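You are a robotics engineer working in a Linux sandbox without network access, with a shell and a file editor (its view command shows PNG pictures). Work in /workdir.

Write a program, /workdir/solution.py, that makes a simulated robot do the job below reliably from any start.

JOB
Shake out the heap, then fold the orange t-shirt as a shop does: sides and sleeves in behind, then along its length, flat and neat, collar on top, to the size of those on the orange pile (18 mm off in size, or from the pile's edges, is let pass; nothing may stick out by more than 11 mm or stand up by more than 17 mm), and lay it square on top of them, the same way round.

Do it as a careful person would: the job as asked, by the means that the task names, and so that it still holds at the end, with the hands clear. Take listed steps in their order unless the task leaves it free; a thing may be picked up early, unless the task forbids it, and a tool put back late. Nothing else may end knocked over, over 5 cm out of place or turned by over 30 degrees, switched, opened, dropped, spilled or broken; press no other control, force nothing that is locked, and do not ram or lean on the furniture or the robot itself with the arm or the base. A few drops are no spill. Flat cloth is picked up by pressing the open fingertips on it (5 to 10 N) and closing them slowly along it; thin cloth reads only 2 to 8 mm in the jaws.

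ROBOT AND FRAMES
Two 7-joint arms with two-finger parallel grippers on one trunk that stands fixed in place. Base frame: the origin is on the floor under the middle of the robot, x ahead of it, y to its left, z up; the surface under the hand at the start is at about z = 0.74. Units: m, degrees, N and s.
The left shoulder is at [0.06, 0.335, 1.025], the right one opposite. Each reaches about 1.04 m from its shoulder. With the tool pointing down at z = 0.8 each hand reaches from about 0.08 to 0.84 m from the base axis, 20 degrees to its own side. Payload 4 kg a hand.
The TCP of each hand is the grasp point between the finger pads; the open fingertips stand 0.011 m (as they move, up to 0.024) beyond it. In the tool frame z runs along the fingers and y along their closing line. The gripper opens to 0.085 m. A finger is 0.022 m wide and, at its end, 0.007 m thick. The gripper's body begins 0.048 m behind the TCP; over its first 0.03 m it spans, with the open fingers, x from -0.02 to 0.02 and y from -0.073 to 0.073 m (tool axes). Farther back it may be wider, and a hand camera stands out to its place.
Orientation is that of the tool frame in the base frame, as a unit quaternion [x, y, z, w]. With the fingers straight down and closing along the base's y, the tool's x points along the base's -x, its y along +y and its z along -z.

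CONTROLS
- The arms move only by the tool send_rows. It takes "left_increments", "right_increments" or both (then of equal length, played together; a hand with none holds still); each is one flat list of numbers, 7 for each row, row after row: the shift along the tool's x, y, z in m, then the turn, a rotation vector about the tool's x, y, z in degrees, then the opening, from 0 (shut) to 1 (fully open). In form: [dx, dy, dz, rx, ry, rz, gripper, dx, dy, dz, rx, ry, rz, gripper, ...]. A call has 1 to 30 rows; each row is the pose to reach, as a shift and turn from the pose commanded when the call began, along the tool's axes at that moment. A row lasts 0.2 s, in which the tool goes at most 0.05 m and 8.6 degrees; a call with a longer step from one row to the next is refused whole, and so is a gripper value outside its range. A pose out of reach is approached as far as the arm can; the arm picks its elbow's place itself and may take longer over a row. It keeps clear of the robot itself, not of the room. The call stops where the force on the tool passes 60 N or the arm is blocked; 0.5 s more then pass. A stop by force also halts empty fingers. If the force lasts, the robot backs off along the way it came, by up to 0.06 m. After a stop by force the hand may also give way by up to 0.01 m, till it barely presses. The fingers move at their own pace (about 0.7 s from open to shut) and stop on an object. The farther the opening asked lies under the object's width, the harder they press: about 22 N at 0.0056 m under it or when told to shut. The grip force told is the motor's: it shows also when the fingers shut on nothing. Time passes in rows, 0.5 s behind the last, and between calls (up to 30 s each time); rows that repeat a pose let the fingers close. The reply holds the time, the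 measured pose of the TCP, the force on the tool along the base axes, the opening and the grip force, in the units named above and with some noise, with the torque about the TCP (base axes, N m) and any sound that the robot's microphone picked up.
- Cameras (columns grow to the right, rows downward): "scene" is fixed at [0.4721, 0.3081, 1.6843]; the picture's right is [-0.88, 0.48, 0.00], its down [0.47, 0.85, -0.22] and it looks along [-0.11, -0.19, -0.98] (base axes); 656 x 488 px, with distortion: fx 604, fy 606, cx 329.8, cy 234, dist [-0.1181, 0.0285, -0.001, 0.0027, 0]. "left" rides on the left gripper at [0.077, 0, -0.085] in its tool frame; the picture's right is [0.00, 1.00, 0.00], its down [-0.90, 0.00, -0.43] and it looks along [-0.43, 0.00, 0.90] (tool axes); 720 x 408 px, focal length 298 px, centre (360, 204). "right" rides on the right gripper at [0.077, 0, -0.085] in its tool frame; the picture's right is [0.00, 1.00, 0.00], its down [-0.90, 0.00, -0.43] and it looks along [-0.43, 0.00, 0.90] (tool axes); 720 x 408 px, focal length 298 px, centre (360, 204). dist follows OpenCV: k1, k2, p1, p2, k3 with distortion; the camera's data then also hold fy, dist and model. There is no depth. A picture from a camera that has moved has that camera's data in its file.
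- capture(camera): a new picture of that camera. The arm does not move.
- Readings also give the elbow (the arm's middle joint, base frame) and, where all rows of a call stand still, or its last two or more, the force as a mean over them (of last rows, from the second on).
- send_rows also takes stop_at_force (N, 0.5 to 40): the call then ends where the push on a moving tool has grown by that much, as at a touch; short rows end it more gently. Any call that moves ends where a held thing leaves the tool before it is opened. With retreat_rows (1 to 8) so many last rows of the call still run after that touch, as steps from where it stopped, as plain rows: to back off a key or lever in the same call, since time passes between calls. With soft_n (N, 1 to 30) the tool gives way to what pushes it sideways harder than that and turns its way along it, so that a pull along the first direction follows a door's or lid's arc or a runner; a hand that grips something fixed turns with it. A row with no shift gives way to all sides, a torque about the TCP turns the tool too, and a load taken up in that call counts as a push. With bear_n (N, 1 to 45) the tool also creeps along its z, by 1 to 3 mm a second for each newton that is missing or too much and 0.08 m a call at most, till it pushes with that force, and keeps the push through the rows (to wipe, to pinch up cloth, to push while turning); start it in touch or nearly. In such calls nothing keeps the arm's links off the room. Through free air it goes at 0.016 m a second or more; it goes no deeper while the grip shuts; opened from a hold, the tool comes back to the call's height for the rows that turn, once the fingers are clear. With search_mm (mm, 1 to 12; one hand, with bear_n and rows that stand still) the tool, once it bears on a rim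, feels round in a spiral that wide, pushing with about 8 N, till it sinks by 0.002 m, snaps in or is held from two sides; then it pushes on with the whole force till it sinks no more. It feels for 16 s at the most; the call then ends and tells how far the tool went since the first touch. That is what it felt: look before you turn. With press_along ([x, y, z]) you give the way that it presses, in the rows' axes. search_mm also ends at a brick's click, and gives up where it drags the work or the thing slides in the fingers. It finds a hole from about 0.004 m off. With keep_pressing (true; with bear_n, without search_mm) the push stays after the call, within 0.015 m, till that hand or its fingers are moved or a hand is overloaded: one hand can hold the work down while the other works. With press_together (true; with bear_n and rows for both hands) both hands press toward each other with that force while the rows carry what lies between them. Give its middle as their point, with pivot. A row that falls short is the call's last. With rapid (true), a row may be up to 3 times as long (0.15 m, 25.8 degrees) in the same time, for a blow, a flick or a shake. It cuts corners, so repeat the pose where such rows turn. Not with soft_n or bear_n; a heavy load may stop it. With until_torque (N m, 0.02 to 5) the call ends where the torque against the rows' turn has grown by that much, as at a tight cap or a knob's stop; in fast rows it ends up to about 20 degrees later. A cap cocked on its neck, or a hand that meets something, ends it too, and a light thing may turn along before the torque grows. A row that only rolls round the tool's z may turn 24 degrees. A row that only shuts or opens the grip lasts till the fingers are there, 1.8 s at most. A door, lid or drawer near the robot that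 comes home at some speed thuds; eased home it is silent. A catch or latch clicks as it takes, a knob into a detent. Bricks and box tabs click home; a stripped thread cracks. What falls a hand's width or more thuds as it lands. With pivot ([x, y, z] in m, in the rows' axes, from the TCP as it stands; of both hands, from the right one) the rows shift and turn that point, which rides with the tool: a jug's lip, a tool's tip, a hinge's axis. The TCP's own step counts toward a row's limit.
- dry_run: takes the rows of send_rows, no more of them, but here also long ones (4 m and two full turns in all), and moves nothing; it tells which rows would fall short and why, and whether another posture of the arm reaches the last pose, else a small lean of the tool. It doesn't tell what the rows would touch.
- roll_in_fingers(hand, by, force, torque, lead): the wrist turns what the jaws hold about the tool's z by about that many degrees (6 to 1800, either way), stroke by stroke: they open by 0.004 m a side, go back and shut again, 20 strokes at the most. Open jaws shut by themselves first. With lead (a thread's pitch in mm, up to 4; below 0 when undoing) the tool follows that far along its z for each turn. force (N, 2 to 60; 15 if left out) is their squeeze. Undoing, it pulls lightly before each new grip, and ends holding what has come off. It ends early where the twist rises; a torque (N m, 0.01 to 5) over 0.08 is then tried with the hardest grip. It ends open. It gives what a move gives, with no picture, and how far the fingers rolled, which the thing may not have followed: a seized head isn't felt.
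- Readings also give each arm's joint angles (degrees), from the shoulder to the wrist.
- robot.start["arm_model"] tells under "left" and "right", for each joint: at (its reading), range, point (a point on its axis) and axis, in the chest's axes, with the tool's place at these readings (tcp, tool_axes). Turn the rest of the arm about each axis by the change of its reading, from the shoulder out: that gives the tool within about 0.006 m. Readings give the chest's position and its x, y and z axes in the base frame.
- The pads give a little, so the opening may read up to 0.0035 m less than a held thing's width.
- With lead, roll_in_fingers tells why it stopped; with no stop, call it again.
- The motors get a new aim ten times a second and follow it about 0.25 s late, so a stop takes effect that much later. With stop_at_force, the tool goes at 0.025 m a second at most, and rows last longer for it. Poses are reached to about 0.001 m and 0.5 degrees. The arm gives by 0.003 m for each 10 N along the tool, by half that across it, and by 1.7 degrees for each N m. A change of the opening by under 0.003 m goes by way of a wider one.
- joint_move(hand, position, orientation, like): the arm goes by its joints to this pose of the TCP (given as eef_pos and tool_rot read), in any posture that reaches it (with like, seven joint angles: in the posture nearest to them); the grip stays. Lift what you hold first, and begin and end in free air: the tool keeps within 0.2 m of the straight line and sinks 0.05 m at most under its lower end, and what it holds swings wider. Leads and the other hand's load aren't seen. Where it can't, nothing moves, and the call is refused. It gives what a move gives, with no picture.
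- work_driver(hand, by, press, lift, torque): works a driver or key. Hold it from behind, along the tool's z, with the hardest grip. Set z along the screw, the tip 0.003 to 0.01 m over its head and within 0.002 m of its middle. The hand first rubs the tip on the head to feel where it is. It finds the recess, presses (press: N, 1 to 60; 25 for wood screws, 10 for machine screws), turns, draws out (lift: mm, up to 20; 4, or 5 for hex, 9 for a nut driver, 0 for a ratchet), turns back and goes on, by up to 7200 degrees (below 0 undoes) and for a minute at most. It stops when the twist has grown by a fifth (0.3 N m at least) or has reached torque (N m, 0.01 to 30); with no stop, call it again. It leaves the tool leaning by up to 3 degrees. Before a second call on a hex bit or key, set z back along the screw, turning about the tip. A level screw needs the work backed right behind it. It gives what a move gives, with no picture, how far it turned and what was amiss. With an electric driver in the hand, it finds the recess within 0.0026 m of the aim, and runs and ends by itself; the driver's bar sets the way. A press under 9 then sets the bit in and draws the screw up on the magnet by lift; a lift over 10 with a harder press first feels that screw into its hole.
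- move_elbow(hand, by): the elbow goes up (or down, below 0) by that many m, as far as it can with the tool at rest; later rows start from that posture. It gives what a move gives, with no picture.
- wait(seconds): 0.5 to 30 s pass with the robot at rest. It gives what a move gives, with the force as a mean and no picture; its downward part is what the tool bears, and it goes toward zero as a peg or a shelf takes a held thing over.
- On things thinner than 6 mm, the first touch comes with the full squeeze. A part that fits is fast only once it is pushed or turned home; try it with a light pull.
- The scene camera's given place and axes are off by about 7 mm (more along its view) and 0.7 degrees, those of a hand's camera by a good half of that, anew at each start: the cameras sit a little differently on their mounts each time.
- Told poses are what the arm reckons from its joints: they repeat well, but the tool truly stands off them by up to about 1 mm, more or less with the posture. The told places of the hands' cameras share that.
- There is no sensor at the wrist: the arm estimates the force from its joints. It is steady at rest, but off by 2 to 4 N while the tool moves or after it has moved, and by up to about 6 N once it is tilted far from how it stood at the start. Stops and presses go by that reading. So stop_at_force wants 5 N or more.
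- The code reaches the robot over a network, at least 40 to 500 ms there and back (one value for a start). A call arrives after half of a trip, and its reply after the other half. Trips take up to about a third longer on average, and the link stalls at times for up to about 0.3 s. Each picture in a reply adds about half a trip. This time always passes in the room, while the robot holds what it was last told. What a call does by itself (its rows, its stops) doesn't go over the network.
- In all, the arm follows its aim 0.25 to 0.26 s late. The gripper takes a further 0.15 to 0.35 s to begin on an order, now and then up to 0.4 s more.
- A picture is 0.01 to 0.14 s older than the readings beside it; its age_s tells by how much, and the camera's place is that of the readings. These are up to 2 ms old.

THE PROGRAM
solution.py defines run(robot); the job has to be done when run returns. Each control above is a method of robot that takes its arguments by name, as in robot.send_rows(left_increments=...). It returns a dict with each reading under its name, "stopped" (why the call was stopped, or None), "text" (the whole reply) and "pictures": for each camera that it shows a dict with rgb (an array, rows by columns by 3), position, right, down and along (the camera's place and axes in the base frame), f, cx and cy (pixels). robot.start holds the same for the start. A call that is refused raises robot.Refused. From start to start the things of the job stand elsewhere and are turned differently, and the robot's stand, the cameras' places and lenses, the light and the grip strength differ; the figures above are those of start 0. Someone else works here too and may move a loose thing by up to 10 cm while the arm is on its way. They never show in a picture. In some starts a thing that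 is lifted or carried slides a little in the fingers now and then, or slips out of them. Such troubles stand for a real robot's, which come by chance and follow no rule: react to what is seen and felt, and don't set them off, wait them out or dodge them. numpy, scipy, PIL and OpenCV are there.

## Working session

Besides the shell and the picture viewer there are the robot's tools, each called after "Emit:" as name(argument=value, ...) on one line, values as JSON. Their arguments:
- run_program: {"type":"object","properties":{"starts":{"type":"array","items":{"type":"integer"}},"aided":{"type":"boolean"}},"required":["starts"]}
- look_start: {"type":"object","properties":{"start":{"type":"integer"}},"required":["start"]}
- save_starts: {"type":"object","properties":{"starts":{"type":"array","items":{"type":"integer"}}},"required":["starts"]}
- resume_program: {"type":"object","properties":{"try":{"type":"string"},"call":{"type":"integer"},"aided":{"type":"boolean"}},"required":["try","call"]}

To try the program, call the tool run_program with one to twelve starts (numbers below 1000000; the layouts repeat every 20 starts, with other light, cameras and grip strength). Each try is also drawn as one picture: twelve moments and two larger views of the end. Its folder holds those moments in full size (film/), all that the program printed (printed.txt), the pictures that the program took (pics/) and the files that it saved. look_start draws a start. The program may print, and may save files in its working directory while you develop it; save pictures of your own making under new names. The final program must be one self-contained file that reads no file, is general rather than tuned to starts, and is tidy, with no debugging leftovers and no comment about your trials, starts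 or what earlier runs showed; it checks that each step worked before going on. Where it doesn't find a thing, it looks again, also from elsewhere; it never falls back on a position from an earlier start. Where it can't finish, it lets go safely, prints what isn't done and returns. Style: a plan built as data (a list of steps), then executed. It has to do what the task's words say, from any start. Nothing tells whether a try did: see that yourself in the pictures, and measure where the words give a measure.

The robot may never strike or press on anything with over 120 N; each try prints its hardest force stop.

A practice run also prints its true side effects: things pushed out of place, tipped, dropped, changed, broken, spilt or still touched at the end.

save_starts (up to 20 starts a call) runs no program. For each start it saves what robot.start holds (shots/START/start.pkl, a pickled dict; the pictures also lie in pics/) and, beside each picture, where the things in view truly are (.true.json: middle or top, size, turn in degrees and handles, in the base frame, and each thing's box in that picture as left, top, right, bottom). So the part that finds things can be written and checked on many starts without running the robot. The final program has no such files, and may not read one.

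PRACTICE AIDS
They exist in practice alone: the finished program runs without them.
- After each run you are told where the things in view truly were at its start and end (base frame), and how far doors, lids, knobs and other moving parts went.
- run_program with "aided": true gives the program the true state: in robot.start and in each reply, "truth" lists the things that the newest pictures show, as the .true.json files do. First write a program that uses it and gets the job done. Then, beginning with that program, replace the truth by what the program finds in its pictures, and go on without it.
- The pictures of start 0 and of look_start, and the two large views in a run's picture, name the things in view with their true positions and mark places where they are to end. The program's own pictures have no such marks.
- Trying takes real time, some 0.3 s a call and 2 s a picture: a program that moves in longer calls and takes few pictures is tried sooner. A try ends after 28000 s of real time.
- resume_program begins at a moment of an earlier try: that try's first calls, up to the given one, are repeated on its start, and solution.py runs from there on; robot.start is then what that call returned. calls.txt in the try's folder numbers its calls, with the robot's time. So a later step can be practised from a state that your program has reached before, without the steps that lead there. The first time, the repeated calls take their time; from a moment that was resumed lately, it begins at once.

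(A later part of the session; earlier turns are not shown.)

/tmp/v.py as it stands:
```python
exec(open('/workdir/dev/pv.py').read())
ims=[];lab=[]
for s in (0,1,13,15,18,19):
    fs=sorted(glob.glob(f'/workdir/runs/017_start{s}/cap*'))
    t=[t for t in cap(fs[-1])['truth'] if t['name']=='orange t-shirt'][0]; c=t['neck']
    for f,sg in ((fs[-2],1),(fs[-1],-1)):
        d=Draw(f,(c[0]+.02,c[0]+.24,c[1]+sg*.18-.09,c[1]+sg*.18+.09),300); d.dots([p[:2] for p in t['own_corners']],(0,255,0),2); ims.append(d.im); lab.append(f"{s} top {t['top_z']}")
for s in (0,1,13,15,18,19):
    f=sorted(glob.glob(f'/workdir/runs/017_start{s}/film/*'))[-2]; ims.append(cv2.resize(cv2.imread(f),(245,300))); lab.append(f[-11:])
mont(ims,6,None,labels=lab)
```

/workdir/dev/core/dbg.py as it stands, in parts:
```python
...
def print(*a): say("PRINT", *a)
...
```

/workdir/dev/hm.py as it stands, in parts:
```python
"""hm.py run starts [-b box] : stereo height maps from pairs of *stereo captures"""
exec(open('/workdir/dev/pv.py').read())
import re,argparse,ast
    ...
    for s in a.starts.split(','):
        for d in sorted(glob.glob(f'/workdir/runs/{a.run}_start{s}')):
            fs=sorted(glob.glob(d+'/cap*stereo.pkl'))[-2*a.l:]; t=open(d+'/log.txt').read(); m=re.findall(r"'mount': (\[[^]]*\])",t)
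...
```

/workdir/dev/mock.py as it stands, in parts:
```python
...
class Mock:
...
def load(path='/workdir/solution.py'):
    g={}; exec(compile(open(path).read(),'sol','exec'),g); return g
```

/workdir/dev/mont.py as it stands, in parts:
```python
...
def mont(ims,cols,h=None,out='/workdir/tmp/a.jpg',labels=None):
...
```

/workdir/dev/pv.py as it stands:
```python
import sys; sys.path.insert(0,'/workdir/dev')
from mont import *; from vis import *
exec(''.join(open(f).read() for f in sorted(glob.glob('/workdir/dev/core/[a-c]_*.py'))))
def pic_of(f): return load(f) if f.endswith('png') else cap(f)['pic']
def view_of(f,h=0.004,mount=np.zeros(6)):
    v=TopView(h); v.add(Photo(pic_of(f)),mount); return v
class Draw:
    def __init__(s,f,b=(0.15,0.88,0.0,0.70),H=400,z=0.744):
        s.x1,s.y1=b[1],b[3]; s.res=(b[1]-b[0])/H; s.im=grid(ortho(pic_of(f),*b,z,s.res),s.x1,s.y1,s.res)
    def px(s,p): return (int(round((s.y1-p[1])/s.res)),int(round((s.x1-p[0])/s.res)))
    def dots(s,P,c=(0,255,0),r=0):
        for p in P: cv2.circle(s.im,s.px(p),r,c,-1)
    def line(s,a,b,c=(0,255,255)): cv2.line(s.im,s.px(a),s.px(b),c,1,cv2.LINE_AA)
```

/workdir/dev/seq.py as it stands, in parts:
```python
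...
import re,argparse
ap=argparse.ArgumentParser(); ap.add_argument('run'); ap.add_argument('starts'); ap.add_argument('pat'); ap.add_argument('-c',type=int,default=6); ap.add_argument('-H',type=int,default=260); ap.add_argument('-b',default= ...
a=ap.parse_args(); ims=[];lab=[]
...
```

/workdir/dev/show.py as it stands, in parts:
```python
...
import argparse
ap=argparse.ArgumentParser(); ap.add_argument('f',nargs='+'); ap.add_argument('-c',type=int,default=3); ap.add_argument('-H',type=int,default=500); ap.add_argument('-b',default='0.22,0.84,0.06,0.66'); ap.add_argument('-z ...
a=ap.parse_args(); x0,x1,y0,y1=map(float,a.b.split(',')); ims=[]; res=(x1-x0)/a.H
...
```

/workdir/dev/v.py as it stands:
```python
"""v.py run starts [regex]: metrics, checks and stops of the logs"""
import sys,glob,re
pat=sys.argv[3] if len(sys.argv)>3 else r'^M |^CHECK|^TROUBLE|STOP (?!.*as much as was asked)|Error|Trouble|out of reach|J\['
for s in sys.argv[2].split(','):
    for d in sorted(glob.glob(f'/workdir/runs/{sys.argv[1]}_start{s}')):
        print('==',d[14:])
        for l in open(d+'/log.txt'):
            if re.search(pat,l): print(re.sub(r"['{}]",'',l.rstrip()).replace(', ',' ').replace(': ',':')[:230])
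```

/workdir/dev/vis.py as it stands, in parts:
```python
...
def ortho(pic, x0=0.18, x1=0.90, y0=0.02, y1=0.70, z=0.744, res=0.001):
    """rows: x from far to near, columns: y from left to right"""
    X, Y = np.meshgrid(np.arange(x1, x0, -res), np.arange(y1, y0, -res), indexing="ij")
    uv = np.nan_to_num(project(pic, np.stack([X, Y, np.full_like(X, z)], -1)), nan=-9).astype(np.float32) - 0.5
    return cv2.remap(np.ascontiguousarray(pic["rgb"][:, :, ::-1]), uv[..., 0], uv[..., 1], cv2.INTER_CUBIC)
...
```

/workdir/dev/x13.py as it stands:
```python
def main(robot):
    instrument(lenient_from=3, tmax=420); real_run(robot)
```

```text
    say(traceback.format_exc()); _print("EXC", repr(e)[:100])
    ~~~^^^^^^^^^^^^^^^^^^^^^^^^
  File "solution.py", line 1083, in say
    with open("log.txt", "a") as f: print(*a, file=f)
                                    ~~~~~^^^^^^^^^^^^
TypeError: print() got an unexpected keyword argument 'file'

start 13: the program crashed; ended at 0 s after 0 calls; force stops 0; side effects: none; picture: runs/049_start13/film.png
truly, at the start (base frame, m): orange t-shirt middle [0.494, 0.322, 0.776], its own corners (two of the hem, then the upper outer ends) [[0.421, 0.326, 0.743], [0.506, 0.344, 0.76], [0.509, 0.221, 0.741], [0.44, 0.399, 0.741]], the middle of its top edge [0.587, 0.275, 0.742], 17% lying open; folded orange t-shirt middle [0.463, -0.072, 0.771], turned -73.0 degrees; folded orange t-shirt middle [0.473, -0.059, 0.75], turned -76.0 degrees
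truly, at the end (base frame, m): orange t-shirt middle [0.494, 0.322, 0.776], its own corners (two of the hem, then the upper outer ends) [[0.421, 0.326, 0.743], [0.506, 0.344, 0.76], [0.509, 0.221, 0.741], [0.44, 0.399, 0.741]], the middle of its top edge [0.587, 0.275, 0.742], 17% lying open; folded orange t-shirt middle [0.463, -0.072, 0.771], turned -73.0 degrees; folded orange t-shirt middle [0.473, -0.059, 0.75], turned -76.0 degrees
Traceback (most recent call last):
  File "solution.py", line 1104, in run
    try: main(Spy(robot))
         ~~~~^^^^^^^^^^^^
  File "solution.py", line 1170, in main
    instrument(lenient_from=3, tmax=420); real_run(robot)
                                          ~~~~~~~~^^^^^^^
  File "solution.py", line 1067, in run
    if succeeds(job, step.do) and succeeds(job, step.check):
       ~~~~~~~~^^^^^^^^^^^^^^
  File "solution.py", line 1047, in succeeds
    result = action(job)
  File "solution.py", line 1153, in do
    say("STEP", f.__name__, "call", j.robot.calls, "t", round(j.hands.reply["t"]))
    ~~~^^^^^^^^^^^^^^^^^^^^^^^^^^^^^^^^^^^^^^^^^^^^^^^^^^^^^^^^^^^^^^^^^^^^^^^^^^^
  File "solution.py", line 1083, in say
    with open("log.txt", "a") as f: print(*a, file=f)
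                                    ~~~~~^^^^^^^^^^^^
TypeError: print() got an unexpected keyword argument 'file'

During handling of the above exception, another exception occurred:

Traceback (most recent call last):
  File "solution.py", line 1106, in run
    say(traceback.format_exc()); _print("EXC", repr(e)[:100])
    ~~~^^^^^^^^^^^^^^^^^^^^^^^^
  File "solution.py", line 1083, in say
    with open("log.txt", "a") as f: print(*a, file=f)
                                    ~~~~~^^^^^^^^^^^^
TypeError: print() got an unexpected keyword argument 'file'

start 14: the program crashed; ended at 0 s after 0 calls; force stops 0; side effects: none; picture: runs/049_start14/film.png
truly, at the start (base frame, m): orange t-shirt middle [0.536, 0.258, 0.776], its own corners (two of the hem, then the upper outer ends) [[0.609, 0.254, 0.743], [0.524, 0.237, 0.76], [0.52, 0.359, 0.741], [0.59, 0.181, 0.741]], the middle of its top edge [0.443, 0.306, 0.742], 17% lying open; pink wiping cloth middle [0.676, 0.708, 0.766], its own corners [[0.71, 0.62, 0.754], [0.699, 0.691, 0.745], [0.641, 0.831, 0.786], [0.714, 0.649, 0.777]], 24% lying open; grey school sock middle [0.496, 0.764, 0.748], its own corners (two of the hem, then the upper outer ends) [[0.531, 0.905, 0.749], [0.43, 0.77, 0.749], [0.506, 0.612, 0.75], [0.555, 0.64, 0.751]], the middle of its top edge [0.501, 0.792, 0.745], 100% lying open; sock tray middle [0.45, 0.763, 0.746], turned -90.0 degrees; grey school sock middle [0.412, 0.764, 0.748], its own corners (two of the hem, then the upper outer ends) [[0.447, 0.905, 0.749], [0.346, 0.77, 0.749], [0.422, 0.612, 0.75], [0.471, 0.64, 0.751]], the middle of its top edge [0.417, 0.792, 0.745], 100% lying open; folded orange t-shirt middle [0.543, -0.087, 0.771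], turned -84.0 degrees; washing tray middle [0.695, 0.763, 0.757], turned -90.0 degrees; folded orange t-shirt middle [0.555, -0.078, 0.75], turned -86.0 degrees; blue wiping cloth middle [0.695, 0.85, 0.762], its own corners [[0.739, 0.833, 0.745], [0.683, 0.759, 0.746], [0.68, 0.888, 0.775], [0.753, 0.936, 0.757]], 24% lying open
truly, at the end (base frame, m): orange t-shirt middle [0.536, 0.258, 0.776], its own corners (two of the hem, then the upper outer ends) [[0.609, 0.254, 0.743], [0.524, 0.237, 0.76], [0.52, 0.359, 0.741], [0.59, 0.181, 0.741]], the middle of its top edge [0.443, 0.306, 0.742], 17% lying open; pink wiping cloth middle [0.676, 0.708, 0.766], its own corners [[0.71, 0.62, 0.754], [0.699, 0.691, 0.745], [0.641, 0.831, 0.786], [0.714, 0.649, 0.777]], 24% lying open; grey school sock middle [0.496, 0.764, 0.748], its own corners (two of the hem, then the upper outer ends) [[0.531, 0.905, 0.749], [0.43, 0.77, 0.749], [0.506, 0.612, 0.75], [0.555, 0.64, 0.751]], the middle of its top edge [0.501, 0.792, 0.745], 100% lying open; sock tray middle [0.45, 0.763, 0.746], turned -90.0 degrees; grey school sock middle [0.412, 0.764, 0.748], its own corners (two of the hem, then the upper outer ends) [[0.447, 0.905, 0.749], [0.346, 0.77, 0.749], [0.422, 0.612, 0.75], [0.471, 0.64, 0.751]], the middle of its top edge [0.417, 0.792, 0.745], 100% lying open; folded orange t-shirt middle [0.543, -0.087, 0.771], turned -84.0 degrees; washing tray middle [0.695, 0.763, 0.757], turned -90.0 degrees; folded orange t-shirt middle [0.555, -0.078, 0.75], turned -86.0 degrees; blue wiping cloth middle [0.695, 0.85, 0.762], its own corners [[0.739, 0.833, 0.745], [0.683, 0.759, 0.746], [0.68, 0.888, 0.775], [0.753, 0.936, 0.757]], 24% lying open
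Traceback (most recent call last):
  File "solution.py", line 1104, in run
    try: main(Spy(robot))
         ~~~~^^^^^^^^^^^^
  File "solution.py", line 1170, in main
    instrument(lenient_from=3, tmax=420); real_run(robot)
                                          ~~~~~~~~^^^^^^^
  File "solution.py", line 1067, in run
    if succeeds(job, step.do) and succeeds(job, step.check):
       ~~~~~~~~^^^^^^^^^^^^^^
  File "solution.py", line 1047, in succeeds
    result = action(job)
  File "solution.py", line 1153, in do
    say("STEP", f.__name__, "call", j.robot.calls, "t", round(j.hands.reply["t"]))
    ~~~^^^^^^^^^^^^^^^^^^^^^^^^^^^^^^^^^^^^^^^^^^^^^^^^^^^^^^^^^^^^^^^^^^^^^^^^^^^
  File "solution.py", line 1083, in say
    with open("log.txt", "a") as f: print(*a, file=f)
                                    ~~~~~^^^^^^^^^^^^
TypeError: print() got an unexpected keyword argument 'file'

During handling of the above exception, another exception occurred:

Traceback (most recent call last):
  File "solution.py", line 1106, in run
    say(traceback.format_exc()); _print("EXC", repr(e)[:100])
    ~~~^^^^^^^^^^^^^^^^^^^^^^^^
  File "solution.py", line 1083, in say
    with open("log.txt", "a") as f: print(*a, file=f)
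                                    ~~~~~^^^^^^^^^^^^
TypeError: print() got an unexpected keyword argument 'file'
```

```bash
cd /workdir/dev; sed -i 's/with open("log.txt", "a") as f: print(\*a, file=f)/with open("log.txt", "a") as f: f.write(" ".join(map(str, a)) + "\\n")/' core/dbg.py; cat b.sh; cat > smoke.py <<'E'
"""runs solution.run on the mock, feeding it the captures of an earlier run in order"""
import sys,os,glob; sys.path.insert(0,'/workdir/dev'); os.chdir('/workdir/tmp')
from mock import *
g=load(); m=Mock(15); m.quiet=True
caps_=iter(sorted(glob.glob('/workdir/runs/'+(sys.argv[1] if len(sys.argv)>1 else '038_start15')+'/cap*left*.pkl')))
class End(BaseException): pass
def capture(camera):
    f=next(caps_,None)
    if f is None: raise End()
    return {'pictures':{camera:pickle.load(open(f,'rb'))['pic']},'truth':None}
m.capture=capture
if os.path.exists('log.txt'): os.remove('log.txt')
try: g['run'](m)
except End: pass
if os.path.exists('log.txt'): print(''.join(l[:170] if len(l)<171 else l[:170]+'\n' for l in open('log.txt') if not l.startswith('#'))[-1800:])
E
sh b.sh x13.py; python3 smoke.py
```

```text
#!/bin/bash
# b.sh exp.py : core + dev hooks + experiment -> solution.py
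cd /workdir/dev; cat core/[a-c]_*.py core/dbg.py "$@" > /workdir/solution.py; python3 -m py_compile /workdir/solution.py && echo ok; date
ok
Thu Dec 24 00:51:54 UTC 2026
STEP survey call 0 t 0
```

```bash
cd /workdir/dev; ls ../runs | grep 017_ | head -3; d=$(ls ../runs | grep 017_ | head -1); sed -i "s/038_start15/$d/" smoke.py; python3 smoke.py
```

```text
017_start0
017_start1
017_start10
STEP survey call 0 t 0
M survey {}
STATE {'lane': [0.252, 0.353], 'lw': 0.558, 'pile': [0.4467, -0.0591], 'pa': [0.9843, 0.1767], 'ps': [0.2366, 0.2137], 'mount': [0.0, 0.0, 0.0, 0.0, 0.0, 0.0]}
CHECK sees_shirt True 
STEP shake_out call 8 t 12
M shake_out {}
STATE {'lane': [0.252, 0.353], 'lw': 0.558, 'pile': [0.4467, -0.0591], 'pa': [0.9843, 0.1767], 'ps': [0.2366, 0.2137], 'mount': [0.00102, 0.00332, 0.00743, 0.01307, 0.003
CHECK is_spread True 
STEP lay_flat call 40 t 77
M lay_flat {'o': [756, 353], 'b': 0.0, 'L': 490, 'let': 1, 1: [177, 173, 173, 242, 189, 259], -1: [173, 171, 175, 218, 166, 225], 'hem': [-2, 0, 2]}
CHECK is_flat False 
PRINT Not right yet: lay the shirt flat, face down.
```

Emit:
run_program(starts=[0,1,2,3,4,5,6,7,8,9,13,14], aided=true)

```text
start 0: the program ran to its end; ended at 519 s after 202 calls; force stops 0; side effects: none; picture: runs/050_start0/film.png
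truly, at the start (base frame, m): orange t-shirt middle [0.486, 0.308, 0.776], its own corners (two of the hem, then the upper outer ends) [[0.559, 0.304, 0.743], [0.474, 0.287, 0.76], [0.47, 0.409, 0.741], [0.54, 0.231, 0.741]], the middle of its top edge [0.393, 0.356, 0.742], 17% lying open; folded orange t-shirt middle [0.448, -0.059, 0.771], turned -80.0 degrees; folded orange t-shirt middle [0.459, -0.047, 0.75], turned -82.0 degrees
truly, at the end (base frame, m): orange t-shirt middle [0.553, 0.346, 0.757], its own corners (two of the hem, then the upper outer ends) [[0.497, 0.428, 0.741], [0.397, 0.57, 0.756], [0.649, 0.3, 0.789], [0.578, 0.228, 0.748]], the middle of its top edge [0.634, 0.276, 0.742], 33% lying open; folded orange t-shirt middle [0.448, -0.059, 0.771], turned -80.0 degrees; folded orange t-shirt middle [0.459, -0.047, 0.75], turned -82.0 degrees; shirt tub middle [0.689, -0.362, 0.775], turned -1.0 degrees
EXC Cut('time')

start 1: the program ran to its end; ended at 594 s after 239 calls; force stops 0; side effects: none; picture: runs/050_start1/film.png
truly, at the start (base frame, m): orange t-shirt middle [0.444, 0.322, 0.776], its own corners (two of the hem, then the upper outer ends) [[0.371, 0.326, 0.743], [0.456, 0.343, 0.76], [0.46, 0.221, 0.741], [0.39, 0.399, 0.741]], the middle of its top edge [0.537, 0.274, 0.742], 17% lying open; folded orange t-shirt middle [0.396, -0.075, 0.771], turned -79.0 degrees; folded orange t-shirt middle [0.407, -0.063, 0.75], turned -81.0 degrees
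truly, at the end (base frame, m): orange t-shirt middle [0.394, -0.076, 0.794], its own corners (two of the hem, then the upper outer ends) [[0.488, 0.062, 0.756], [0.525, -0.153, 0.786], [0.424, -0.072, 0.793], [0.312, -0.09, 0.8]], the middle of its top edge [0.489, -0.034, 0.792], 30% lying open; folded orange t-shirt middle [0.394, -0.076, 0.771], turned -79.0 degrees; shirt tub middle [0.619, -0.357, 0.775], turned 1.0 degrees; folded orange t-shirt middle [0.407, -0.063, 0.75], turned -81.0 degrees

start 2: the program ran to its end; ended at 426 s after 149 calls; force stops 0; side effects: none; picture: runs/050_start2/film.png
truly, at the start (base frame, m): orange t-shirt middle [0.444, 0.322, 0.776], its own corners (two of the hem, then the upper outer ends) [[0.371, 0.326, 0.743], [0.456, 0.344, 0.76], [0.459, 0.221, 0.741], [0.39, 0.399, 0.741]], the middle of its top edge [0.537, 0.274, 0.742], 17% lying open; folded orange t-shirt middle [0.383, -0.07, 0.771], turned -80.0 degrees; folded orange t-shirt middle [0.395, -0.058, 0.75], turned -83.0 degrees; grey school sock middle [0.312, 0.814, 0.748], its own corners (two of the hem, then the upper outer ends) [[0.347, 0.956, 0.749], [0.246, 0.82, 0.749], [0.322, 0.662, 0.75], [0.371, 0.69, 0.751]], the middle of its top edge [0.316, 0.842, 0.745], 100% lying open; grey school sock middle [0.396, 0.814, 0.748], its own corners (two of the hem, then the upper outer ends) [[0.43, 0.956, 0.749], [0.33, 0.82, 0.749], [0.406, 0.662, 0.75], [0.455, 0.69, 0.751]], the middle of its top edge [0.4, 0.842, 0.745], 100% lying open; sock tray middle [0.35, 0.813, 0.746], turned -90.0 degrees; pink wiping cloth middle [0.575, 0.759, 0.766], its own corners [[0.61, 0.67, 0.754], [0.599, 0.741, 0.745], [0.541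, 0.881, 0.786], [0.613, 0.7, 0.777]], 24% lying open
truly, at the end (base frame, m): orange t-shirt middle [0.561, 0.227, 0.748], its own corners (two of the hem, then the upper outer ends) [[0.8, 0.374, 0.742], [0.803, 0.203, 0.753], [0.407, 0.167, 0.76], [0.463, 0.182, 0.769]], the middle of its top edge [0.355, 0.236, 0.742], 52% lying open; folded orange t-shirt middle [0.383, -0.07, 0.771], turned -80.0 degrees; folded orange t-shirt middle [0.395, -0.058, 0.75], turned -83.0 degrees; shirt tub middle [0.64, -0.355, 0.775], turned 0.0 degrees

start 3: the program ran to its end; ended at 572 s after 233 calls; force stops 1, the hardest at 60 N; side effects: none; picture: runs/050_start3/film.png
truly, at the start (base frame, m): orange t-shirt middle [0.444, 0.322, 0.776], its own corners (two of the hem, then the upper outer ends) [[0.371, 0.326, 0.743], [0.456, 0.343, 0.76], [0.46, 0.221, 0.741], [0.39, 0.399, 0.741]], the middle of its top edge [0.537, 0.274, 0.742], 17% lying open; folded orange t-shirt middle [0.393, -0.039, 0.771], turned -99.0 degrees; folded orange t-shirt middle [0.402, -0.044, 0.75], turned -102.0 degrees; pink wiping cloth middle [0.576, 0.758, 0.766], its own corners [[0.61, 0.67, 0.754], [0.599, 0.741, 0.745], [0.541, 0.881, 0.786], [0.614, 0.699, 0.777]], 24% lying open; grey school sock middle [0.396, 0.814, 0.748], its own corners (two of the hem, then the upper outer ends) [[0.431, 0.955, 0.749], [0.33, 0.82, 0.749], [0.406, 0.662, 0.75], [0.455, 0.69, 0.751]], the middle of its top edge [0.401, 0.842, 0.745], 100% lying open; washing tray middle [0.595, 0.813, 0.757], turned -90.0 degrees; sock tray middle [0.35, 0.813, 0.746], turned -90.0 degrees; grey school sock middle [0.312, 0.814, 0.748], its own corners (two of the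 hem, then the upper outer ends) [[0.347, 0.955, 0.749], [0.246, 0.82, 0.749], [0.322, 0.662, 0.75], [0.371, 0.69, 0.751]], the middle of its top edge [0.317, 0.842, 0.745], 100% lying open; blue wiping cloth middle [0.595, 0.9, 0.762], its own corners [[0.639, 0.883, 0.745], [0.583, 0.809, 0.746], [0.58, 0.938, 0.775], [0.653, 0.986, 0.757]], 24% lying open
truly, at the end (base frame, m): orange t-shirt middle [0.387, 0.367, 0.745], its own corners (two of the hem, then the upper outer ends) [[0.597, 0.167, 0.75], [0.62, 0.514, 0.743], [0.294, 0.636, 0.76], [0.27, 0.128, 0.751]], the middle of its top edge [0.371, 0.377, 0.747], 72% lying open; shirt tub middle [0.64, -0.355, 0.775], turned 0.0 degrees; folded orange t-shirt middle [0.4, -0.052, 0.771], turned -96.0 degrees; folded orange t-shirt middle [0.406, -0.05, 0.75], turned -100.0 degrees
EXC Cut('time')

start 4: the program ran to its end; ended at 512 s after 198 calls; force stops 0; side effects: none; picture: runs/050_start4/film.png
truly, at the start (base frame, m): orange t-shirt middle [0.444, 0.322, 0.776], its own corners (two of the hem, then the upper outer ends) [[0.371, 0.326, 0.743], [0.456, 0.344, 0.76], [0.459, 0.221, 0.741], [0.39, 0.399, 0.741]], the middle of its top edge [0.537, 0.274, 0.742], 17% lying open; folded orange t-shirt middle [0.399, -0.079, 0.771], turned -98.0 degrees; folded orange t-shirt middle [0.408, -0.083, 0.75], turned -100.0 degrees; grey school sock middle [0.312, 0.814, 0.748], its own corners (two of the hem, then the upper outer ends) [[0.347, 0.956, 0.749], [0.246, 0.82, 0.749], [0.322, 0.662, 0.75], [0.371, 0.69, 0.751]], the middle of its top edge [0.316, 0.842, 0.745], 100% lying open; grey school sock middle [0.396, 0.814, 0.748], its own corners (two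 of the hem, then the upper outer ends) [[0.43, 0.956, 0.749], [0.33, 0.82, 0.749], [0.406, 0.662, 0.75], [0.455, 0.69, 0.751]], the middle of its top edge [0.4, 0.842, 0.745], 100% lying open; sock tray middle [0.35, 0.813, 0.746], turned -90.0 degrees; pink wiping cloth middle [0.575, 0.759, 0.766], its own corners [[0.61, 0.67, 0.754], [0.599, 0.741, 0.745], [0.541, 0.881, 0.786], [0.613, 0.7, 0.777]], 24% lying open
truly, at the end (base frame, m): orange t-shirt middle [0.4, -0.088, 0.793], its own corners (two of the hem, then the upper outer ends) [[0.567, -0.031, 0.757], [0.518, -0.181, 0.794], [0.391, -0.104, 0.793], [0.318, -0.086, 0.8]], the middle of its top edge [0.5, -0.061, 0.794], 30% lying open; folded orange t-shirt middle [0.403, -0.087, 0.771], turned -96.0 degrees; shirt tub middle [0.632, -0.37, 0.775], turned 0.0 degrees; folded orange t-shirt middle [0.409, -0.083, 0.75], turned -100.0 degrees

start 5: the program ran to its end; ended at 459 s after 189 calls; force stops 1, the hardest at 60 N; side effects: none; picture: runs/050_start5/film.png
truly, at the start (base frame, m): orange t-shirt middle [0.444, 0.322, 0.776], its own corners (two of the hem, then the upper outer ends) [[0.371, 0.326, 0.743], [0.456, 0.344, 0.76], [0.459, 0.221, 0.741], [0.39, 0.399, 0.741]], the middle of its top edge [0.537, 0.274, 0.742], 17% lying open; folded orange t-shirt middle [0.434, -0.054, 0.771], turned -90.0 degrees; folded orange t-shirt middle [0.443, -0.051, 0.75], turned -92.0 degrees
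truly, at the end (base frame, m): orange t-shirt middle [0.681, -0.04, 0.753], its own corners (two of the hem, then the upper outer ends) [[0.786, 0.041, 0.749], [0.814, -0.118, 0.757], [0.637, -0.16, 0.752], [0.616, -0.035, 0.745]], the middle of its top edge [0.796, 0.001, 0.747], 31% lying open; shirt tub middle [0.623, -0.359, 0.775], turned 2.0 degrees; folded orange t-shirt middle [0.426, -0.058, 0.771], turned -88.0 degrees; folded orange t-shirt middle [0.44, -0.051, 0.75], turned -92.0 degrees
EXC Cut('time')

start 6: the program ran to its end; ended at 524 s after 190 calls; force stops 0; side effects: none; picture: runs/050_start6/film.png
truly, at the start (base frame, m): orange t-shirt middle [0.444, 0.322, 0.776], its own corners (two of the hem, then the upper outer ends) [[0.371, 0.326, 0.743], [0.456, 0.344, 0.76], [0.459, 0.221, 0.741], [0.39, 0.399, 0.741]], the middle of its top edge [0.537, 0.274, 0.742], 17% lying open; folded orange t-shirt middle [0.366, -0.069, 0.771], turned -87.0 degrees; folded orange t-shirt middle [0.376, -0.063, 0.75], turned -90.0 degrees; pink wiping cloth middle [0.575, 0.759, 0.766], its own corners [[0.61, 0.67, 0.754], [0.599, 0.741, 0.745], [0.541, 0.881, 0.786], [0.613, 0.7, 0.777]], 24% lying open; grey school sock middle [0.396, 0.814, 0.748], its own corners (two of the hem, then the upper outer ends) [[0.43, 0.956, 0.749], [0.33, 0.82, 0.749], [0.406, 0.662, 0.75], [0.455, 0.69, 0.751]], the middle of its top edge [0.4, 0.842, 0.745], 100% lying open; washing tray middle [0.595, 0.813, 0.757], turned -90.0 degrees; sock tray middle [0.35, 0.813, 0.746], turned -90.0 degrees; grey school sock middle [0.312, 0.814, 0.748], its own corners (two of the hem, then the upper outer ends) [[0.347, 0.956, 0.749],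 [0.246, 0.82, 0.749], [0.322, 0.662, 0.75], [0.371, 0.69, 0.751]], the middle of its top edge [0.316, 0.842, 0.745], 100% lying open; blue wiping cloth middle [0.595, 0.9, 0.762], its own corners [[0.638, 0.883, 0.745], [0.582, 0.81, 0.746], [0.58, 0.938, 0.775], [0.653, 0.987, 0.757]], 24% lying open
truly, at the end (base frame, m): orange t-shirt middle [0.384, 0.312, 0.746], its own corners (two of the hem, then the upper outer ends) [[0.618, 0.483, 0.752], [0.619, 0.159, 0.743], [0.294, 0.072, 0.748], [0.254, 0.565, 0.757]], the middle of its top edge [0.299, 0.306, 0.742], 80% lying open; folded orange t-shirt middle [0.374, -0.09, 0.771], turned -80.0 degrees; shirt tub middle [0.638, -0.354, 0.775], turned 0.0 degrees; folded orange t-shirt middle [0.385, -0.076, 0.75], turned -83.0 degrees; grey work board middle [0.855, 0.255, 1.439], turned -90.0 degrees
EXC Cut('time')

start 7: the program ran to its end; ended at 577 s after 226 calls; force stops 0; side effects: none; picture: runs/050_start7/film.png
truly, at the start (base frame, m): orange t-shirt middle [0.444, 0.322, 0.776], its own corners (two of the hem, then the upper outer ends) [[0.371, 0.326, 0.743], [0.456, 0.344, 0.76], [0.459, 0.221, 0.741], [0.39, 0.399, 0.741]], the middle of its top edge [0.537, 0.274, 0.742], 17% lying open; folded orange t-shirt middle [0.433, -0.058, 0.771], turned -85.0 degrees; folded orange t-shirt middle [0.445, -0.05, 0.75], turned -88.0 degrees; pink wiping cloth middle [0.575, 0.759, 0.766], its own corners [[0.61, 0.67, 0.754], [0.599, 0.741, 0.745], [0.541, 0.881, 0.786], [0.613, 0.7, 0.777]], 24% lying open; grey school sock middle [0.396, 0.814, 0.748], its own corners (two of the hem, then the upper outer ends) [[0.43, 0.956, 0.749], [0.33, 0.82, 0.749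], [0.406, 0.662, 0.75], [0.455, 0.69, 0.751]], the middle of its top edge [0.4, 0.842, 0.745], 100% lying open; sock tray middle [0.35, 0.813, 0.746], turned -90.0 degrees; washing tray middle [0.595, 0.813, 0.757], turned -90.0 degrees; grey school sock middle [0.312, 0.814, 0.748], its own corners (two of the hem, then the upper outer ends) [[0.347, 0.956, 0.749], [0.246, 0.82, 0.749], [0.322, 0.662, 0.75], [0.371, 0.69, 0.751]], the middle of its top edge [0.316, 0.842, 0.745], 100% lying open
truly, at the end (base frame, m): orange t-shirt middle [0.386, 0.342, 0.746], its own corners (two of the hem, then the upper outer ends) [[0.606, 0.5, 0.745], [0.607, 0.188, 0.742], [0.302, 0.078, 0.751], [0.296, 0.605, 0.744]], the middle of its top edge [0.381, 0.341, 0.746], 69% lying open; folded orange t-shirt middle [0.433, -0.058, 0.771], turned -85.0 degrees; shirt tub middle [0.64, -0.355, 0.775], turned 0.0 degrees; folded orange t-shirt middle [0.445, -0.05, 0.75], turned -88.0 degrees
EXC Cut('time')

start 8: the program ran to its end; ended at 541 s after 198 calls; force stops 0; side effects: none; picture: runs/050_start8/film.png
truly, at the start (base frame, m): orange t-shirt middle [0.444, 0.322, 0.776], its own corners (two of the hem, then the upper outer ends) [[0.371, 0.326, 0.743], [0.456, 0.344, 0.76], [0.459, 0.221, 0.741], [0.39, 0.399, 0.741]], the middle of its top edge [0.537, 0.274, 0.742], 17% lying open; folded orange t-shirt middle [0.435, -0.053, 0.771], turned -96.0 degrees; folded orange t-shirt middle [0.444, -0.056, 0.75], turned -99.0 degrees; pink wiping cloth middle [0.575, 0.759, 0.766], its own corners [[0.61, 0.67, 0.754], [0.599, 0.741, 0.745], [0.541, 0.881, 0.786], [0.613, 0.7, 0.777]], 24% lying open; grey school sock middle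 [0.396, 0.814, 0.748], its own corners (two of the hem, then the upper outer ends) [[0.43, 0.956, 0.749], [0.33, 0.82, 0.749], [0.406, 0.662, 0.75], [0.455, 0.69, 0.751]], the middle of its top edge [0.4, 0.842, 0.745], 100% lying open; sock tray middle [0.35, 0.813, 0.746], turned -90.0 degrees; grey school sock middle [0.312, 0.814, 0.748], its own corners (two of the hem, then the upper outer ends) [[0.347, 0.956, 0.749], [0.246, 0.82, 0.749], [0.322, 0.662, 0.75], [0.371, 0.69, 0.751]], the middle of its top edge [0.316, 0.842, 0.745], 100% lying open; washing tray middle [0.595, 0.813, 0.757], turned -90.0 degrees
truly, at the end (base frame, m): orange t-shirt middle [0.394, 0.321, 0.745], its own corners (two of the hem, then the upper outer ends) [[0.599, 0.529, 0.742], [0.627, 0.21, 0.747], [0.286, 0.059, 0.746], [0.292, 0.556, 0.741]], the middle of its top edge [0.362, 0.288, 0.746], 73% lying open; shirt tub middle [0.59, -0.361, 0.775], turned -2.0 degrees; folded orange t-shirt middle [0.435, -0.053, 0.771], turned -96.0 degrees; folded orange t-shirt middle [0.444, -0.056, 0.75], turned -99.0 degrees
EXC Cut('time')

start 9: the program ran to its end; ended at 499 s after 212 calls; force stops 0; side effects: none; picture: runs/050_start9/film.png
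truly, at the start (base frame, m): orange t-shirt middle [0.436, 0.308, 0.776], its own corners (two of the hem, then the upper outer ends) [[0.509, 0.304, 0.743], [0.424, 0.287, 0.76], [0.42, 0.409, 0.741], [0.49, 0.231, 0.741]], the middle of its top edge [0.343, 0.356, 0.742], 17% lying open; folded orange t-shirt middle [0.399, -0.084, 0.771], turned -84.0 degrees; folded orange t-shirt middle [0.411, -0.076, 0.75], turned -87.0 degrees; pink wiping cloth middle [0.575, 0.759, 0.766], its own corners [[0.61, 0.67, 0.754], [0.599, 0.741, 0.745], [0.541, 0.881, 0.786], [0.613, 0.7, 0.777]], 24% lying open; grey school sock middle [0.396, 0.814, 0.748], its own corners (two of the hem, then the upper outer ends) [[0.43, 0.956, 0.749], [0.33, 0.82, 0.749], [0.406, 0.662, 0.75], [0.455, 0.69, 0.751]], the middle of its top edge [0.4, 0.842, 0.745], 100% lying open; washing tray middle [0.595, 0.813, 0.757], turned -90.0 degrees; sock tray middle [0.35, 0.813, 0.746], turned -90.0 degrees; grey school sock middle [0.312, 0.814, 0.748], its own corners (two of the hem, then the upper outer ends) [[0.347, 0.956, 0.749], [0.246, 0.82, 0.749], [0.322, 0.662, 0.75], [0.371, 0.69, 0.751]], the middle of its top edge [0.316, 0.842, 0.745], 100% lying open; blue wiping cloth middle [0.595, 0.9, 0.762], its own corners [[0.638, 0.883, 0.745], [0.582, 0.81, 0.746], [0.58, 0.938, 0.775], [0.653, 0.987, 0.757]], 24% lying open
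truly, at the end (base frame, m): orange t-shirt middle [0.4, -0.091, 0.793], its own corners (two of the hem, then the upper outer ends) [[0.529, -0.131, 0.795], [0.519, -0.003, 0.791], [0.349, -0.122, 0.787], [0.368, -0.154, 0.79]], the middle of its top edge [0.52, -0.077, 0.787], 30% lying open; folded orange t-shirt middle [0.399, -0.085, 0.771], turned -84.0 degrees; shirt tub middle [0.627, -0.362, 0.775], turned -1.0 degrees; folded orange t-shirt middle [0.411, -0.076, 0.75], turned -87.0 degrees
solution.py:1131: RuntimeWarning: Mean of empty slice.
  out = dict(size=mm(size), box=mm(s.box(AHEAD)[1]), out=mm(s.sticks_out(f, size)), off=mm(ref.local(f.origin)), turn=round(float(bearing(f.along) - bearing(ref.along)), 1), let=mm(f.local(s.lettering.mean(0))), pile=mm(j.pile_size))
  ret = um.true_divide(
solution.py:1121: RuntimeWarning: invalid value encountered in cast
  s = j.sighting; mm = lambda v: np.round(np.asarray(v) * 1000).astype(int).tolist(); out = {}
EXC Cut('time')

start 13: the program ran to its end; ended at 426 s after 150 calls; force stops 0; side effects: none; picture: runs/050_start13/film.png
truly, at the start (base frame, m): orange t-shirt middle [0.494, 0.322, 0.776], its own corners (two of the hem, then the upper outer ends) [[0.421, 0.326, 0.743], [0.506, 0.344, 0.76], [0.509, 0.221, 0.741], [0.44, 0.399, 0.741]], the middle of its top edge [0.587, 0.275, 0.742], 17% lying open; folded orange t-shirt middle [0.463, -0.072, 0.771], turned -73.0 degrees; folded orange t-shirt middle [0.473, -0.059, 0.75], turned -76.0 degrees
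truly, at the end (base frame, m): orange t-shirt middle [0.419, 0.333, 0.748], its own corners (two of the hem, then the upper outer ends) [[0.611, 0.143, 0.742], [0.665, 0.48, 0.749], [0.342, 0.588, 0.75], [0.379, 0.15, 0.762]], the middle of its top edge [0.392, 0.323, 0.746], 68% lying open; folded orange t-shirt middle [0.463, -0.072, 0.771], turned -73.0 degrees; folded orange t-shirt middle [0.473, -0.059, 0.75], turned -76.0 degrees; shirt tub middle [0.665, -0.358, 0.775], turned 2.0 degrees
EXC Cut('time')

start 14: the program ran to its end; ended at 428 s after 178 calls; force stops 0; side effects: none; picture: runs/050_start14/film.png
truly, at the start (base frame, m): orange t-shirt middle [0.536, 0.258, 0.776], its own corners (two of the hem, then the upper outer ends) [[0.609, 0.254, 0.743], [0.524, 0.237, 0.76], [0.52, 0.359, 0.741], [0.59, 0.181, 0.741]], the middle of its top edge [0.443, 0.306, 0.742], 17% lying open; pink wiping cloth middle [0.676, 0.708, 0.766], its own corners [[0.71, 0.62, 0.754], [0.699, 0.691, 0.745], [0.641, 0.831, 0.786], [0.714, 0.649, 0.777]], 24% lying open; grey school sock middle [0.496, 0.764, 0.748], its own corners (two of the hem, then the upper outer ends) [[0.531, 0.905, 0.749], [0.43, 0.77, 0.749], [0.506, 0.612, 0.75], [0.555, 0.64, 0.751]], the middle of its top edge [0.501, 0.792, 0.745], 100% lying open; sock tray middle [0.45, 0.763, 0.746], turned -90.0 degrees; grey school sock middle [0.412, 0.764, 0.748], its own corners (two of the hem, then the upper outer ends) [[0.447, 0.905, 0.749], [0.346, 0.77, 0.749], [0.422, 0.612, 0.75], [0.471, 0.64, 0.751]], the middle of its top edge [0.417, 0.792, 0.745], 100% lying open; folded orange t-shirt middle [0.543, -0.087, 0.771], turned -84.0 degrees; washing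 tray middle [0.695, 0.763, 0.757], turned -90.0 degrees; folded orange t-shirt middle [0.555, -0.078, 0.75], turned -86.0 degrees; blue wiping cloth middle [0.695, 0.85, 0.762], its own corners [[0.739, 0.833, 0.745], [0.683, 0.759, 0.746], [0.68, 0.888, 0.775], [0.753, 0.936, 0.757]], 24% lying open
truly, at the end (base frame, m): orange t-shirt middle [0.587, 0.298, 0.744], its own corners (two of the hem, then the upper outer ends) [[0.839, 0.474, 0.742], [0.842, 0.154, 0.751], [0.438, 0.118, 0.745], [0.444, 0.524, 0.753]], the middle of its top edge [0.377, 0.282, 0.742], 91% lying open; folded orange t-shirt middle [0.543, -0.087, 0.771], turned -84.0 degrees; folded orange t-shirt middle [0.555, -0.078, 0.75], turned -86.0 degrees; shirt tub middle [0.749, -0.408, 0.775], turned -1.0 degrees
EXC Cut('time')
```

```bash
cd /workdir/dev; cat > st.py <<'E'
"""st.py run starts: one line per start with the steps, times and outcomes"""
import sys,glob,re
for s in sys.argv[2].split(','):
    for d in sorted(glob.glob(f'/workdir/runs/{sys.argv[1]}_start{s}'),key=lambda d:int(d.split('start')[-1])):
        out=[]; lays=''
        for l in open(d+'/log.txt'):
            if l.startswith('STEP'): w=l.split(); out.append(f"{w[1].replace('fold_','').replace('slide_','s_')}@{w[3]}"); lays=''
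            elif l.startswith('CHECK ') and '(back)' not in l: out[-1]+='' if 'True' in l else '!'
            elif l.startswith('PRINT') and 'Not right' not in l: out[-1]+='['+l[6:].strip().split(': ')[-1][:44]+']'
            elif 'draw_out/release' in l: out[-1]+='d'
            elif 'lay_toward_robot/release' in l: out[-1]+='l'
            elif 'STOP' in l and 'as much as was asked' not in l: out[-1]+='<'+l.split()[0]+' '+l.split('STOP')[1][:30]+'>'
        print(d.split('start')[-1]+':',' '.join(out[1:]))
E
python3 st.py 050 '*'; python3 v.py 050 '*' '^M lay_flat'
```

```text
0: shake_out@8dl lay_flat@39! lay_flat@57! lay_flat@75 right@85 s_over@92 left_sleeve@99! left_hem@105! length@111[the left hand has no cloth in it.] shake_out@121dllld[the left hand has no cloth in it.]
1: shake_out@11dl[the left hand has no cloth in it.] shake_out@46ddlll lay_flat@115! shake_out@132dll lay_flat@166 right@173 s_over@180 left_sleeve@187 left_hem@193! length@199! s_behind@209! lay_on_pile@217![The shirt lies folded on the pile.]
2: shake_out@10dll lay_flat@57! shake_out@71dll lay_flat@107 right@116 s_over@123 left_sleeve@130 left_hem@136! length@144[the left hand has no cloth in it.][a move fell short (out of reach).][fold the shirt along its length; slide it in]
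3: shake_out@9dl<#33  stopped in row 13 (left hand)>ldldll lay_flat@112! shake_out@130dddddllldl
4: shake_out@11dll lay_flat@60! shake_out@77dll lay_flat@112 right@121 s_over@128 left_sleeve@135 left_hem@142! length@148! s_behind@158! lay_on_pile@170![The shirt lies folded on the pile.]
5: shake_out@12dll lay_flat@57! shake_out@75dll lay_flat@110 right@120 s_over@127! left_sleeve@138 left_hem@144! length@150! s_behind@160! lay_on_pile@170<#173  stopped in row 17 (left hand)>[the force on the tool passed its limit at 60]
6: shake_out@11dll lay_flat@56! shake_out@73dllldllldl
7: shake_out@6dlllddddllld! shake_out@148dddlll
8: shake_out@6dll lay_flat@52! shake_out@70dddlll lay_flat@136! shake_out@154ddll
9: shake_out@11ddll lay_flat@68! lay_flat@87! lay_flat@105 right@114 s_over@121 left_sleeve@128 left_hem@134 length@140! s_behind@150! lay_on_pile@158![the cloth is not in sight.]
13: shake_out@7dll lay_flat@53! shake_out@71dllldll
14: shake_out@9ddllldll lay_flat@121! lay_flat@139! lay_flat@159!
== 050_start0
M lay_flat o:[799 353] b:-0.8 L:482 let:0 1:[167 169 169 211 159 241] -1:[171 167 169 195 162 207] hem:[0 -1 2]
M lay_flat o:[793 346] b:1.5 L:482 let:0 1:[164 166 168 193 168 214] -1:[166 167 168 195 163 210] hem:[3 -1 1]
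M lay_flat o:[791 347] b:1.0 L:484 let:0 1:[163 165 167 218 172 232] -1:[166 165 167 206 166 230] hem:[3 -1 0]
== 050_start1
M lay_flat o:[776 335] b:0.0 L:488 let:190 1:[167 169 173 202 169 229] -1:[167 169 171 224 168 237] hem:[2 0 6]
M lay_flat o:[774 334] b:3.0 L:475 let:0 1:[153 161 167 198 167 221] -1:[162 161 168 224 163 233] hem:[-3 -1 2]
== 050_start13
M lay_flat o:[802 350] b:-1.7 L:486 let:121 1:[171 170 167 192 170 210] -1:[172 169 169 217 173 231] hem:[-1 0 3]
== 050_start14
M lay_flat o:[856 314] b:0.6 L:490 let:0 1:[169 170 171 201 193 219] -1:[171 170 169 225 170 241] hem:[-3 0 3]
M lay_flat o:[842 311] b:1.5 L:488 let:0 1:[168 168 169 189 190 211] -1:[170 168 170 231 168 243] hem:[-2 0 2]
M lay_flat o:[848 311] b:2.6 L:488 let:0 1:[167 167 165 192 187 215] -1:[167 168 167 228 169 241] hem:[0 -1 -1]
== 050_start2
M lay_flat o:[774 349] b:-0.6 L:480 let:94 1:[175 172 173 250 166 260] -1:[167 172 173 228 165 238] hem:[-1 0 3]
M lay_flat o:[774 334] b:0.4 L:482 let:0 1:[162 169 172 201 174 225] -1:[168 169 174 259 159 265] hem:[-3 0 1]
== 050_start3
M lay_flat o:[776 369] b:-0.2 L:488 let:178 1:[165 169 173 203 168 228] -1:[167 169 175 249 187 264] hem:[-2 0 6]
== 050_start4
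M lay_flat o:[769 340] b:-1.1 L:486 let:159 1:[167 169 175 217 160 232] -1:[165 170 173 232 169 245] hem:[0 -1 1]
M lay_flat o:[769 332] b:2.0 L:482 let:0 1:[163 168 173 215 175 237] -1:[167 168 173 247 150 257] hem:[-4 -1 2]
== 050_start5
M lay_flat o:[772 337] b:-1.2 L:487 let:140 1:[165 170 176 216 164 237] -1:[165 171 174 227 181 234] hem:[-3 0 6]
M lay_flat o:[772 346] b:2.1 L:486 let:0 1:[163 168 175 212 179 226] -1:[167 169 171 209 172 236] hem:[0 0 0]
== 050_start6
M lay_flat o:[778 333] b:-1.4 L:487 let:152 1:[166 170 175 209 175 233] -1:[166 170 173 217 181 228] hem:[0 0 6]
== 050_start7
== 050_start8
M lay_flat o:[771 355] b:-2.6 L:486 let:185 1:[169 170 173 215 162 241] -1:[169 169 173 242 180 258] hem:[1 -1 2]
M lay_flat o:[774 353] b:0.0 L:482 let:168 1:[167 171 173 204 172 225] -1:[175 171 173 240 162 257] hem:[-6 0 8]
== 050_start9
M lay_flat o:[772 327] b:0.0 L:482 let:57 1:[171 171 173 210 160 221] -1:[169 171 173 235 151 251] hem:[0 -2 4]
M lay_flat o:[766 319] b:1.4 L:483 let:65 1:[168 170 171 204 165 224] -1:[172 170 171 238 155 256] hem:[-2 0 4]
M lay_flat o:[764 315] b:0.3 L:480 let:55 1:[167 169 170 207 163 225] -1:[171 169 170 203 161 225] hem:[-2 0 4]
```

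```bash
cd /workdir/dev; ls ../runs/050_start7 | grep cap | tr '\n' ' '; sed -n 1,40p pv.py; cat mont.py
```

```text
cap_001_left_survey.pkl cap_002_left_find_folded.pkl cap_003_left_find_shirt.pkl cap_004_left_find_shirt.pkl cap_005_left_find_shirt.pkl cap_006_left_find_shirt.pkl cap_007_left_find_shirt.pkl cap_008_left_find_shirt.pkl cap_009_left_find_shirt.pkl cap_010_left_find_shirt.pkl cap_011_left_find_shirt.pkl cap_012_left_find_shirt.pkl cap_013_left_find_shirt.pkl cap_014_left_find_shirt.pkl cap_015_left_find_shirt.pkl cap_016_left_find_shirt.pkl cap_017_left_find_shirt.pkl cap_018_left_find_shirt.pkl cap_019_left_find_shirt.pkl cap_020_left_find_shirt.pkl cap_021_left_find_shirt.pkl cap_022_left_find_folded.pkl cap_023_left_find_shirt.pkl cap_024_left_find_shirt.pkl cap_025_left_find_shirt.pkl cap_026_left_find_shirt.pkl cap_027_left_find_shirt.pkl cap_028_left_find_shirt.pkl cap_029_left_find_shirt.pkl cap_030_left_find_shirt.pkl cap_031_left_find_shirt.pkl cap_032_left_find_shirt.pkl cap_033_left_find_shirt.pkl cap_034_left_find_shirt.pkl cap_035_left_find_shirt.pkl cap_036_left_calibrate.pkl cap_037_left_calibrate.pkl cap_038_left_calibrate.pkl cap_039_left_find_shirt.pkl cap_040_left_find_shirt.pkl import sys; sys.path.insert(0,'/workdir/dev')
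from mont import *; from vis import *
exec(''.join(open(f).read() for f in sorted(glob.glob('/workdir/dev/core/[a-c]_*.py'))))
def pic_of(f): return load(f) if f.endswith('png') else cap(f)['pic']
def view_of(f,h=0.004,mount=np.zeros(6)):
    v=TopView(h); v.add(Photo(pic_of(f)),mount); return v
class Draw:
    def __init__(s,f,b=(0.15,0.88,0.0,0.70),H=400,z=0.744):
        s.x1,s.y1=b[1],b[3]; s.res=(b[1]-b[0])/H; s.im=grid(ortho(pic_of(f),*b,z,s.res),s.x1,s.y1,s.res)
    def px(s,p): return (int(round((s.y1-p[1])/s.res)),int(round((s.x1-p[0])/s.res)))
    def dots(s,P,c=(0,255,0),r=0):
        for p in P: cv2.circle(s.im,s.px(p),r,c,-1)
    def line(s,a,b,c=(0,255,255)): cv2.line(s.im,s.px(a),s.px(b),c,1,cv2.LINE_AA)
import sys,glob,pickle,cv2,numpy as np
def mont(ims,cols,h=None,out='/workdir/tmp/a.jpg',labels=None):
    h=h or ims[0].shape[0]
    ims=[cv2.resize(m,(int(m.shape[1]*h/m.shape[0]),h),interpolation=cv2.INTER_AREA) for m in ims]
    w=max(m.shape[1] for m in ims)
    ims=[np.pad(m,((0,2),(0,w-m.shape[1]+2),(0,0))) for m in ims]
    for i,m in enumerate(ims):
        if labels: cv2.putText(m,str(labels[i]),(3,14),0,0.45,(255,0,0),1,cv2.LINE_AA)
    while len(ims)%cols: ims.append(np.zeros_like(ims[0]))
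    cv2.imwrite(out,np.vstack([np.hstack(ims[i:i+cols]) for i in range(0,len(ims),cols)]),[cv2.IMWRITE_JPEG_QUALITY,92])
def cap(f): return pickle.load(open(f,'rb'))
def bgr(f): return np.ascontiguousarray(cap(f)['pic']['rgb'][:,:,::-1])
import json
def load(png):
    p=json.load(open(png[:-4]+'.json')); p['rgb']=np.ascontiguousarray(cv2.imread(png)[:,:,::-1]); return p
def truth0(s): return json.load(open(f'/workdir/shots/{s}/pics/000_scene.true.json'))['things']
```

```bash
cd /workdir/dev; cat > sq.py <<'E'
"""sq.py run starts [regex of the preceding action] : one row per start: first look after each action"""
exec(open('/workdir/dev/pv.py').read())
import re,argparse
ap=argparse.ArgumentParser(); ap.add_argument('run'); ap.add_argument('starts'); ap.add_argument('pat',nargs='?',default='draw_out|lay_toward|lay_flat'); ap.add_argument('-c',type=int,default=10); ap.add_argument('-H',type=int,default=150); ap.add_argument('-b',default='0.18,0.86,0.02,0.68'); ap.add_argument('-f',action='store_true'); ap.add_argument('-z',type=float,default=0.744); ap.add_argument('-l',type=int,default=99); ap.add_argument('-m',action='store_true')
a=ap.parse_args(); ims=[];lab=[]
for s in a.starts.split(','):
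    for d in sorted(glob.glob(f'/workdir/runs/{a.run}_start{s}'),key=lambda d:int(d.split('start')[-1])):
        last=None; row=[]
        for l in open(d+'/log.txt'):
            m=re.search(r'(\w+)/(release|slip_off|slide) ',l)
            if m: last=m.group(1) if m.group(1)!='fold' else re.search(r'(\w+)/fold/',l).group(1)
            m=re.match(r'#(\d+) cap (\d+) ',l)
            if m and last and 'find_folded' not in l:
                if re.search(a.pat,last):
                    f=glob.glob(d+f'/cap_{int(m.group(2)):03d}*')[0]; b=tuple(map(float,a.b.split(','))); D=Draw(f,b,a.H,a.z); im=D.im if a.m else ortho(pic_of(f),*b,a.z,D.res)
                    row.append((im,f"{d.split('start')[-1]} #{m.group(1)} {last.replace('fold_','')[:8]}"))
                last=None
        row=row[-a.l:]
        if not a.f: row=row[:a.c]; row+=[(np.zeros_like(row[0][0]),'')]*(a.c-len(row))
        ims+=[r[0] for r in row]; lab+=[r[1] for r in row]
mont(ims,min(a.c,len(ims)),None,labels=lab)
E
python3 sq.py 050 0,2,4,6,7,8,13,14 -c 11 -H 150
```

```text
(no output)
```

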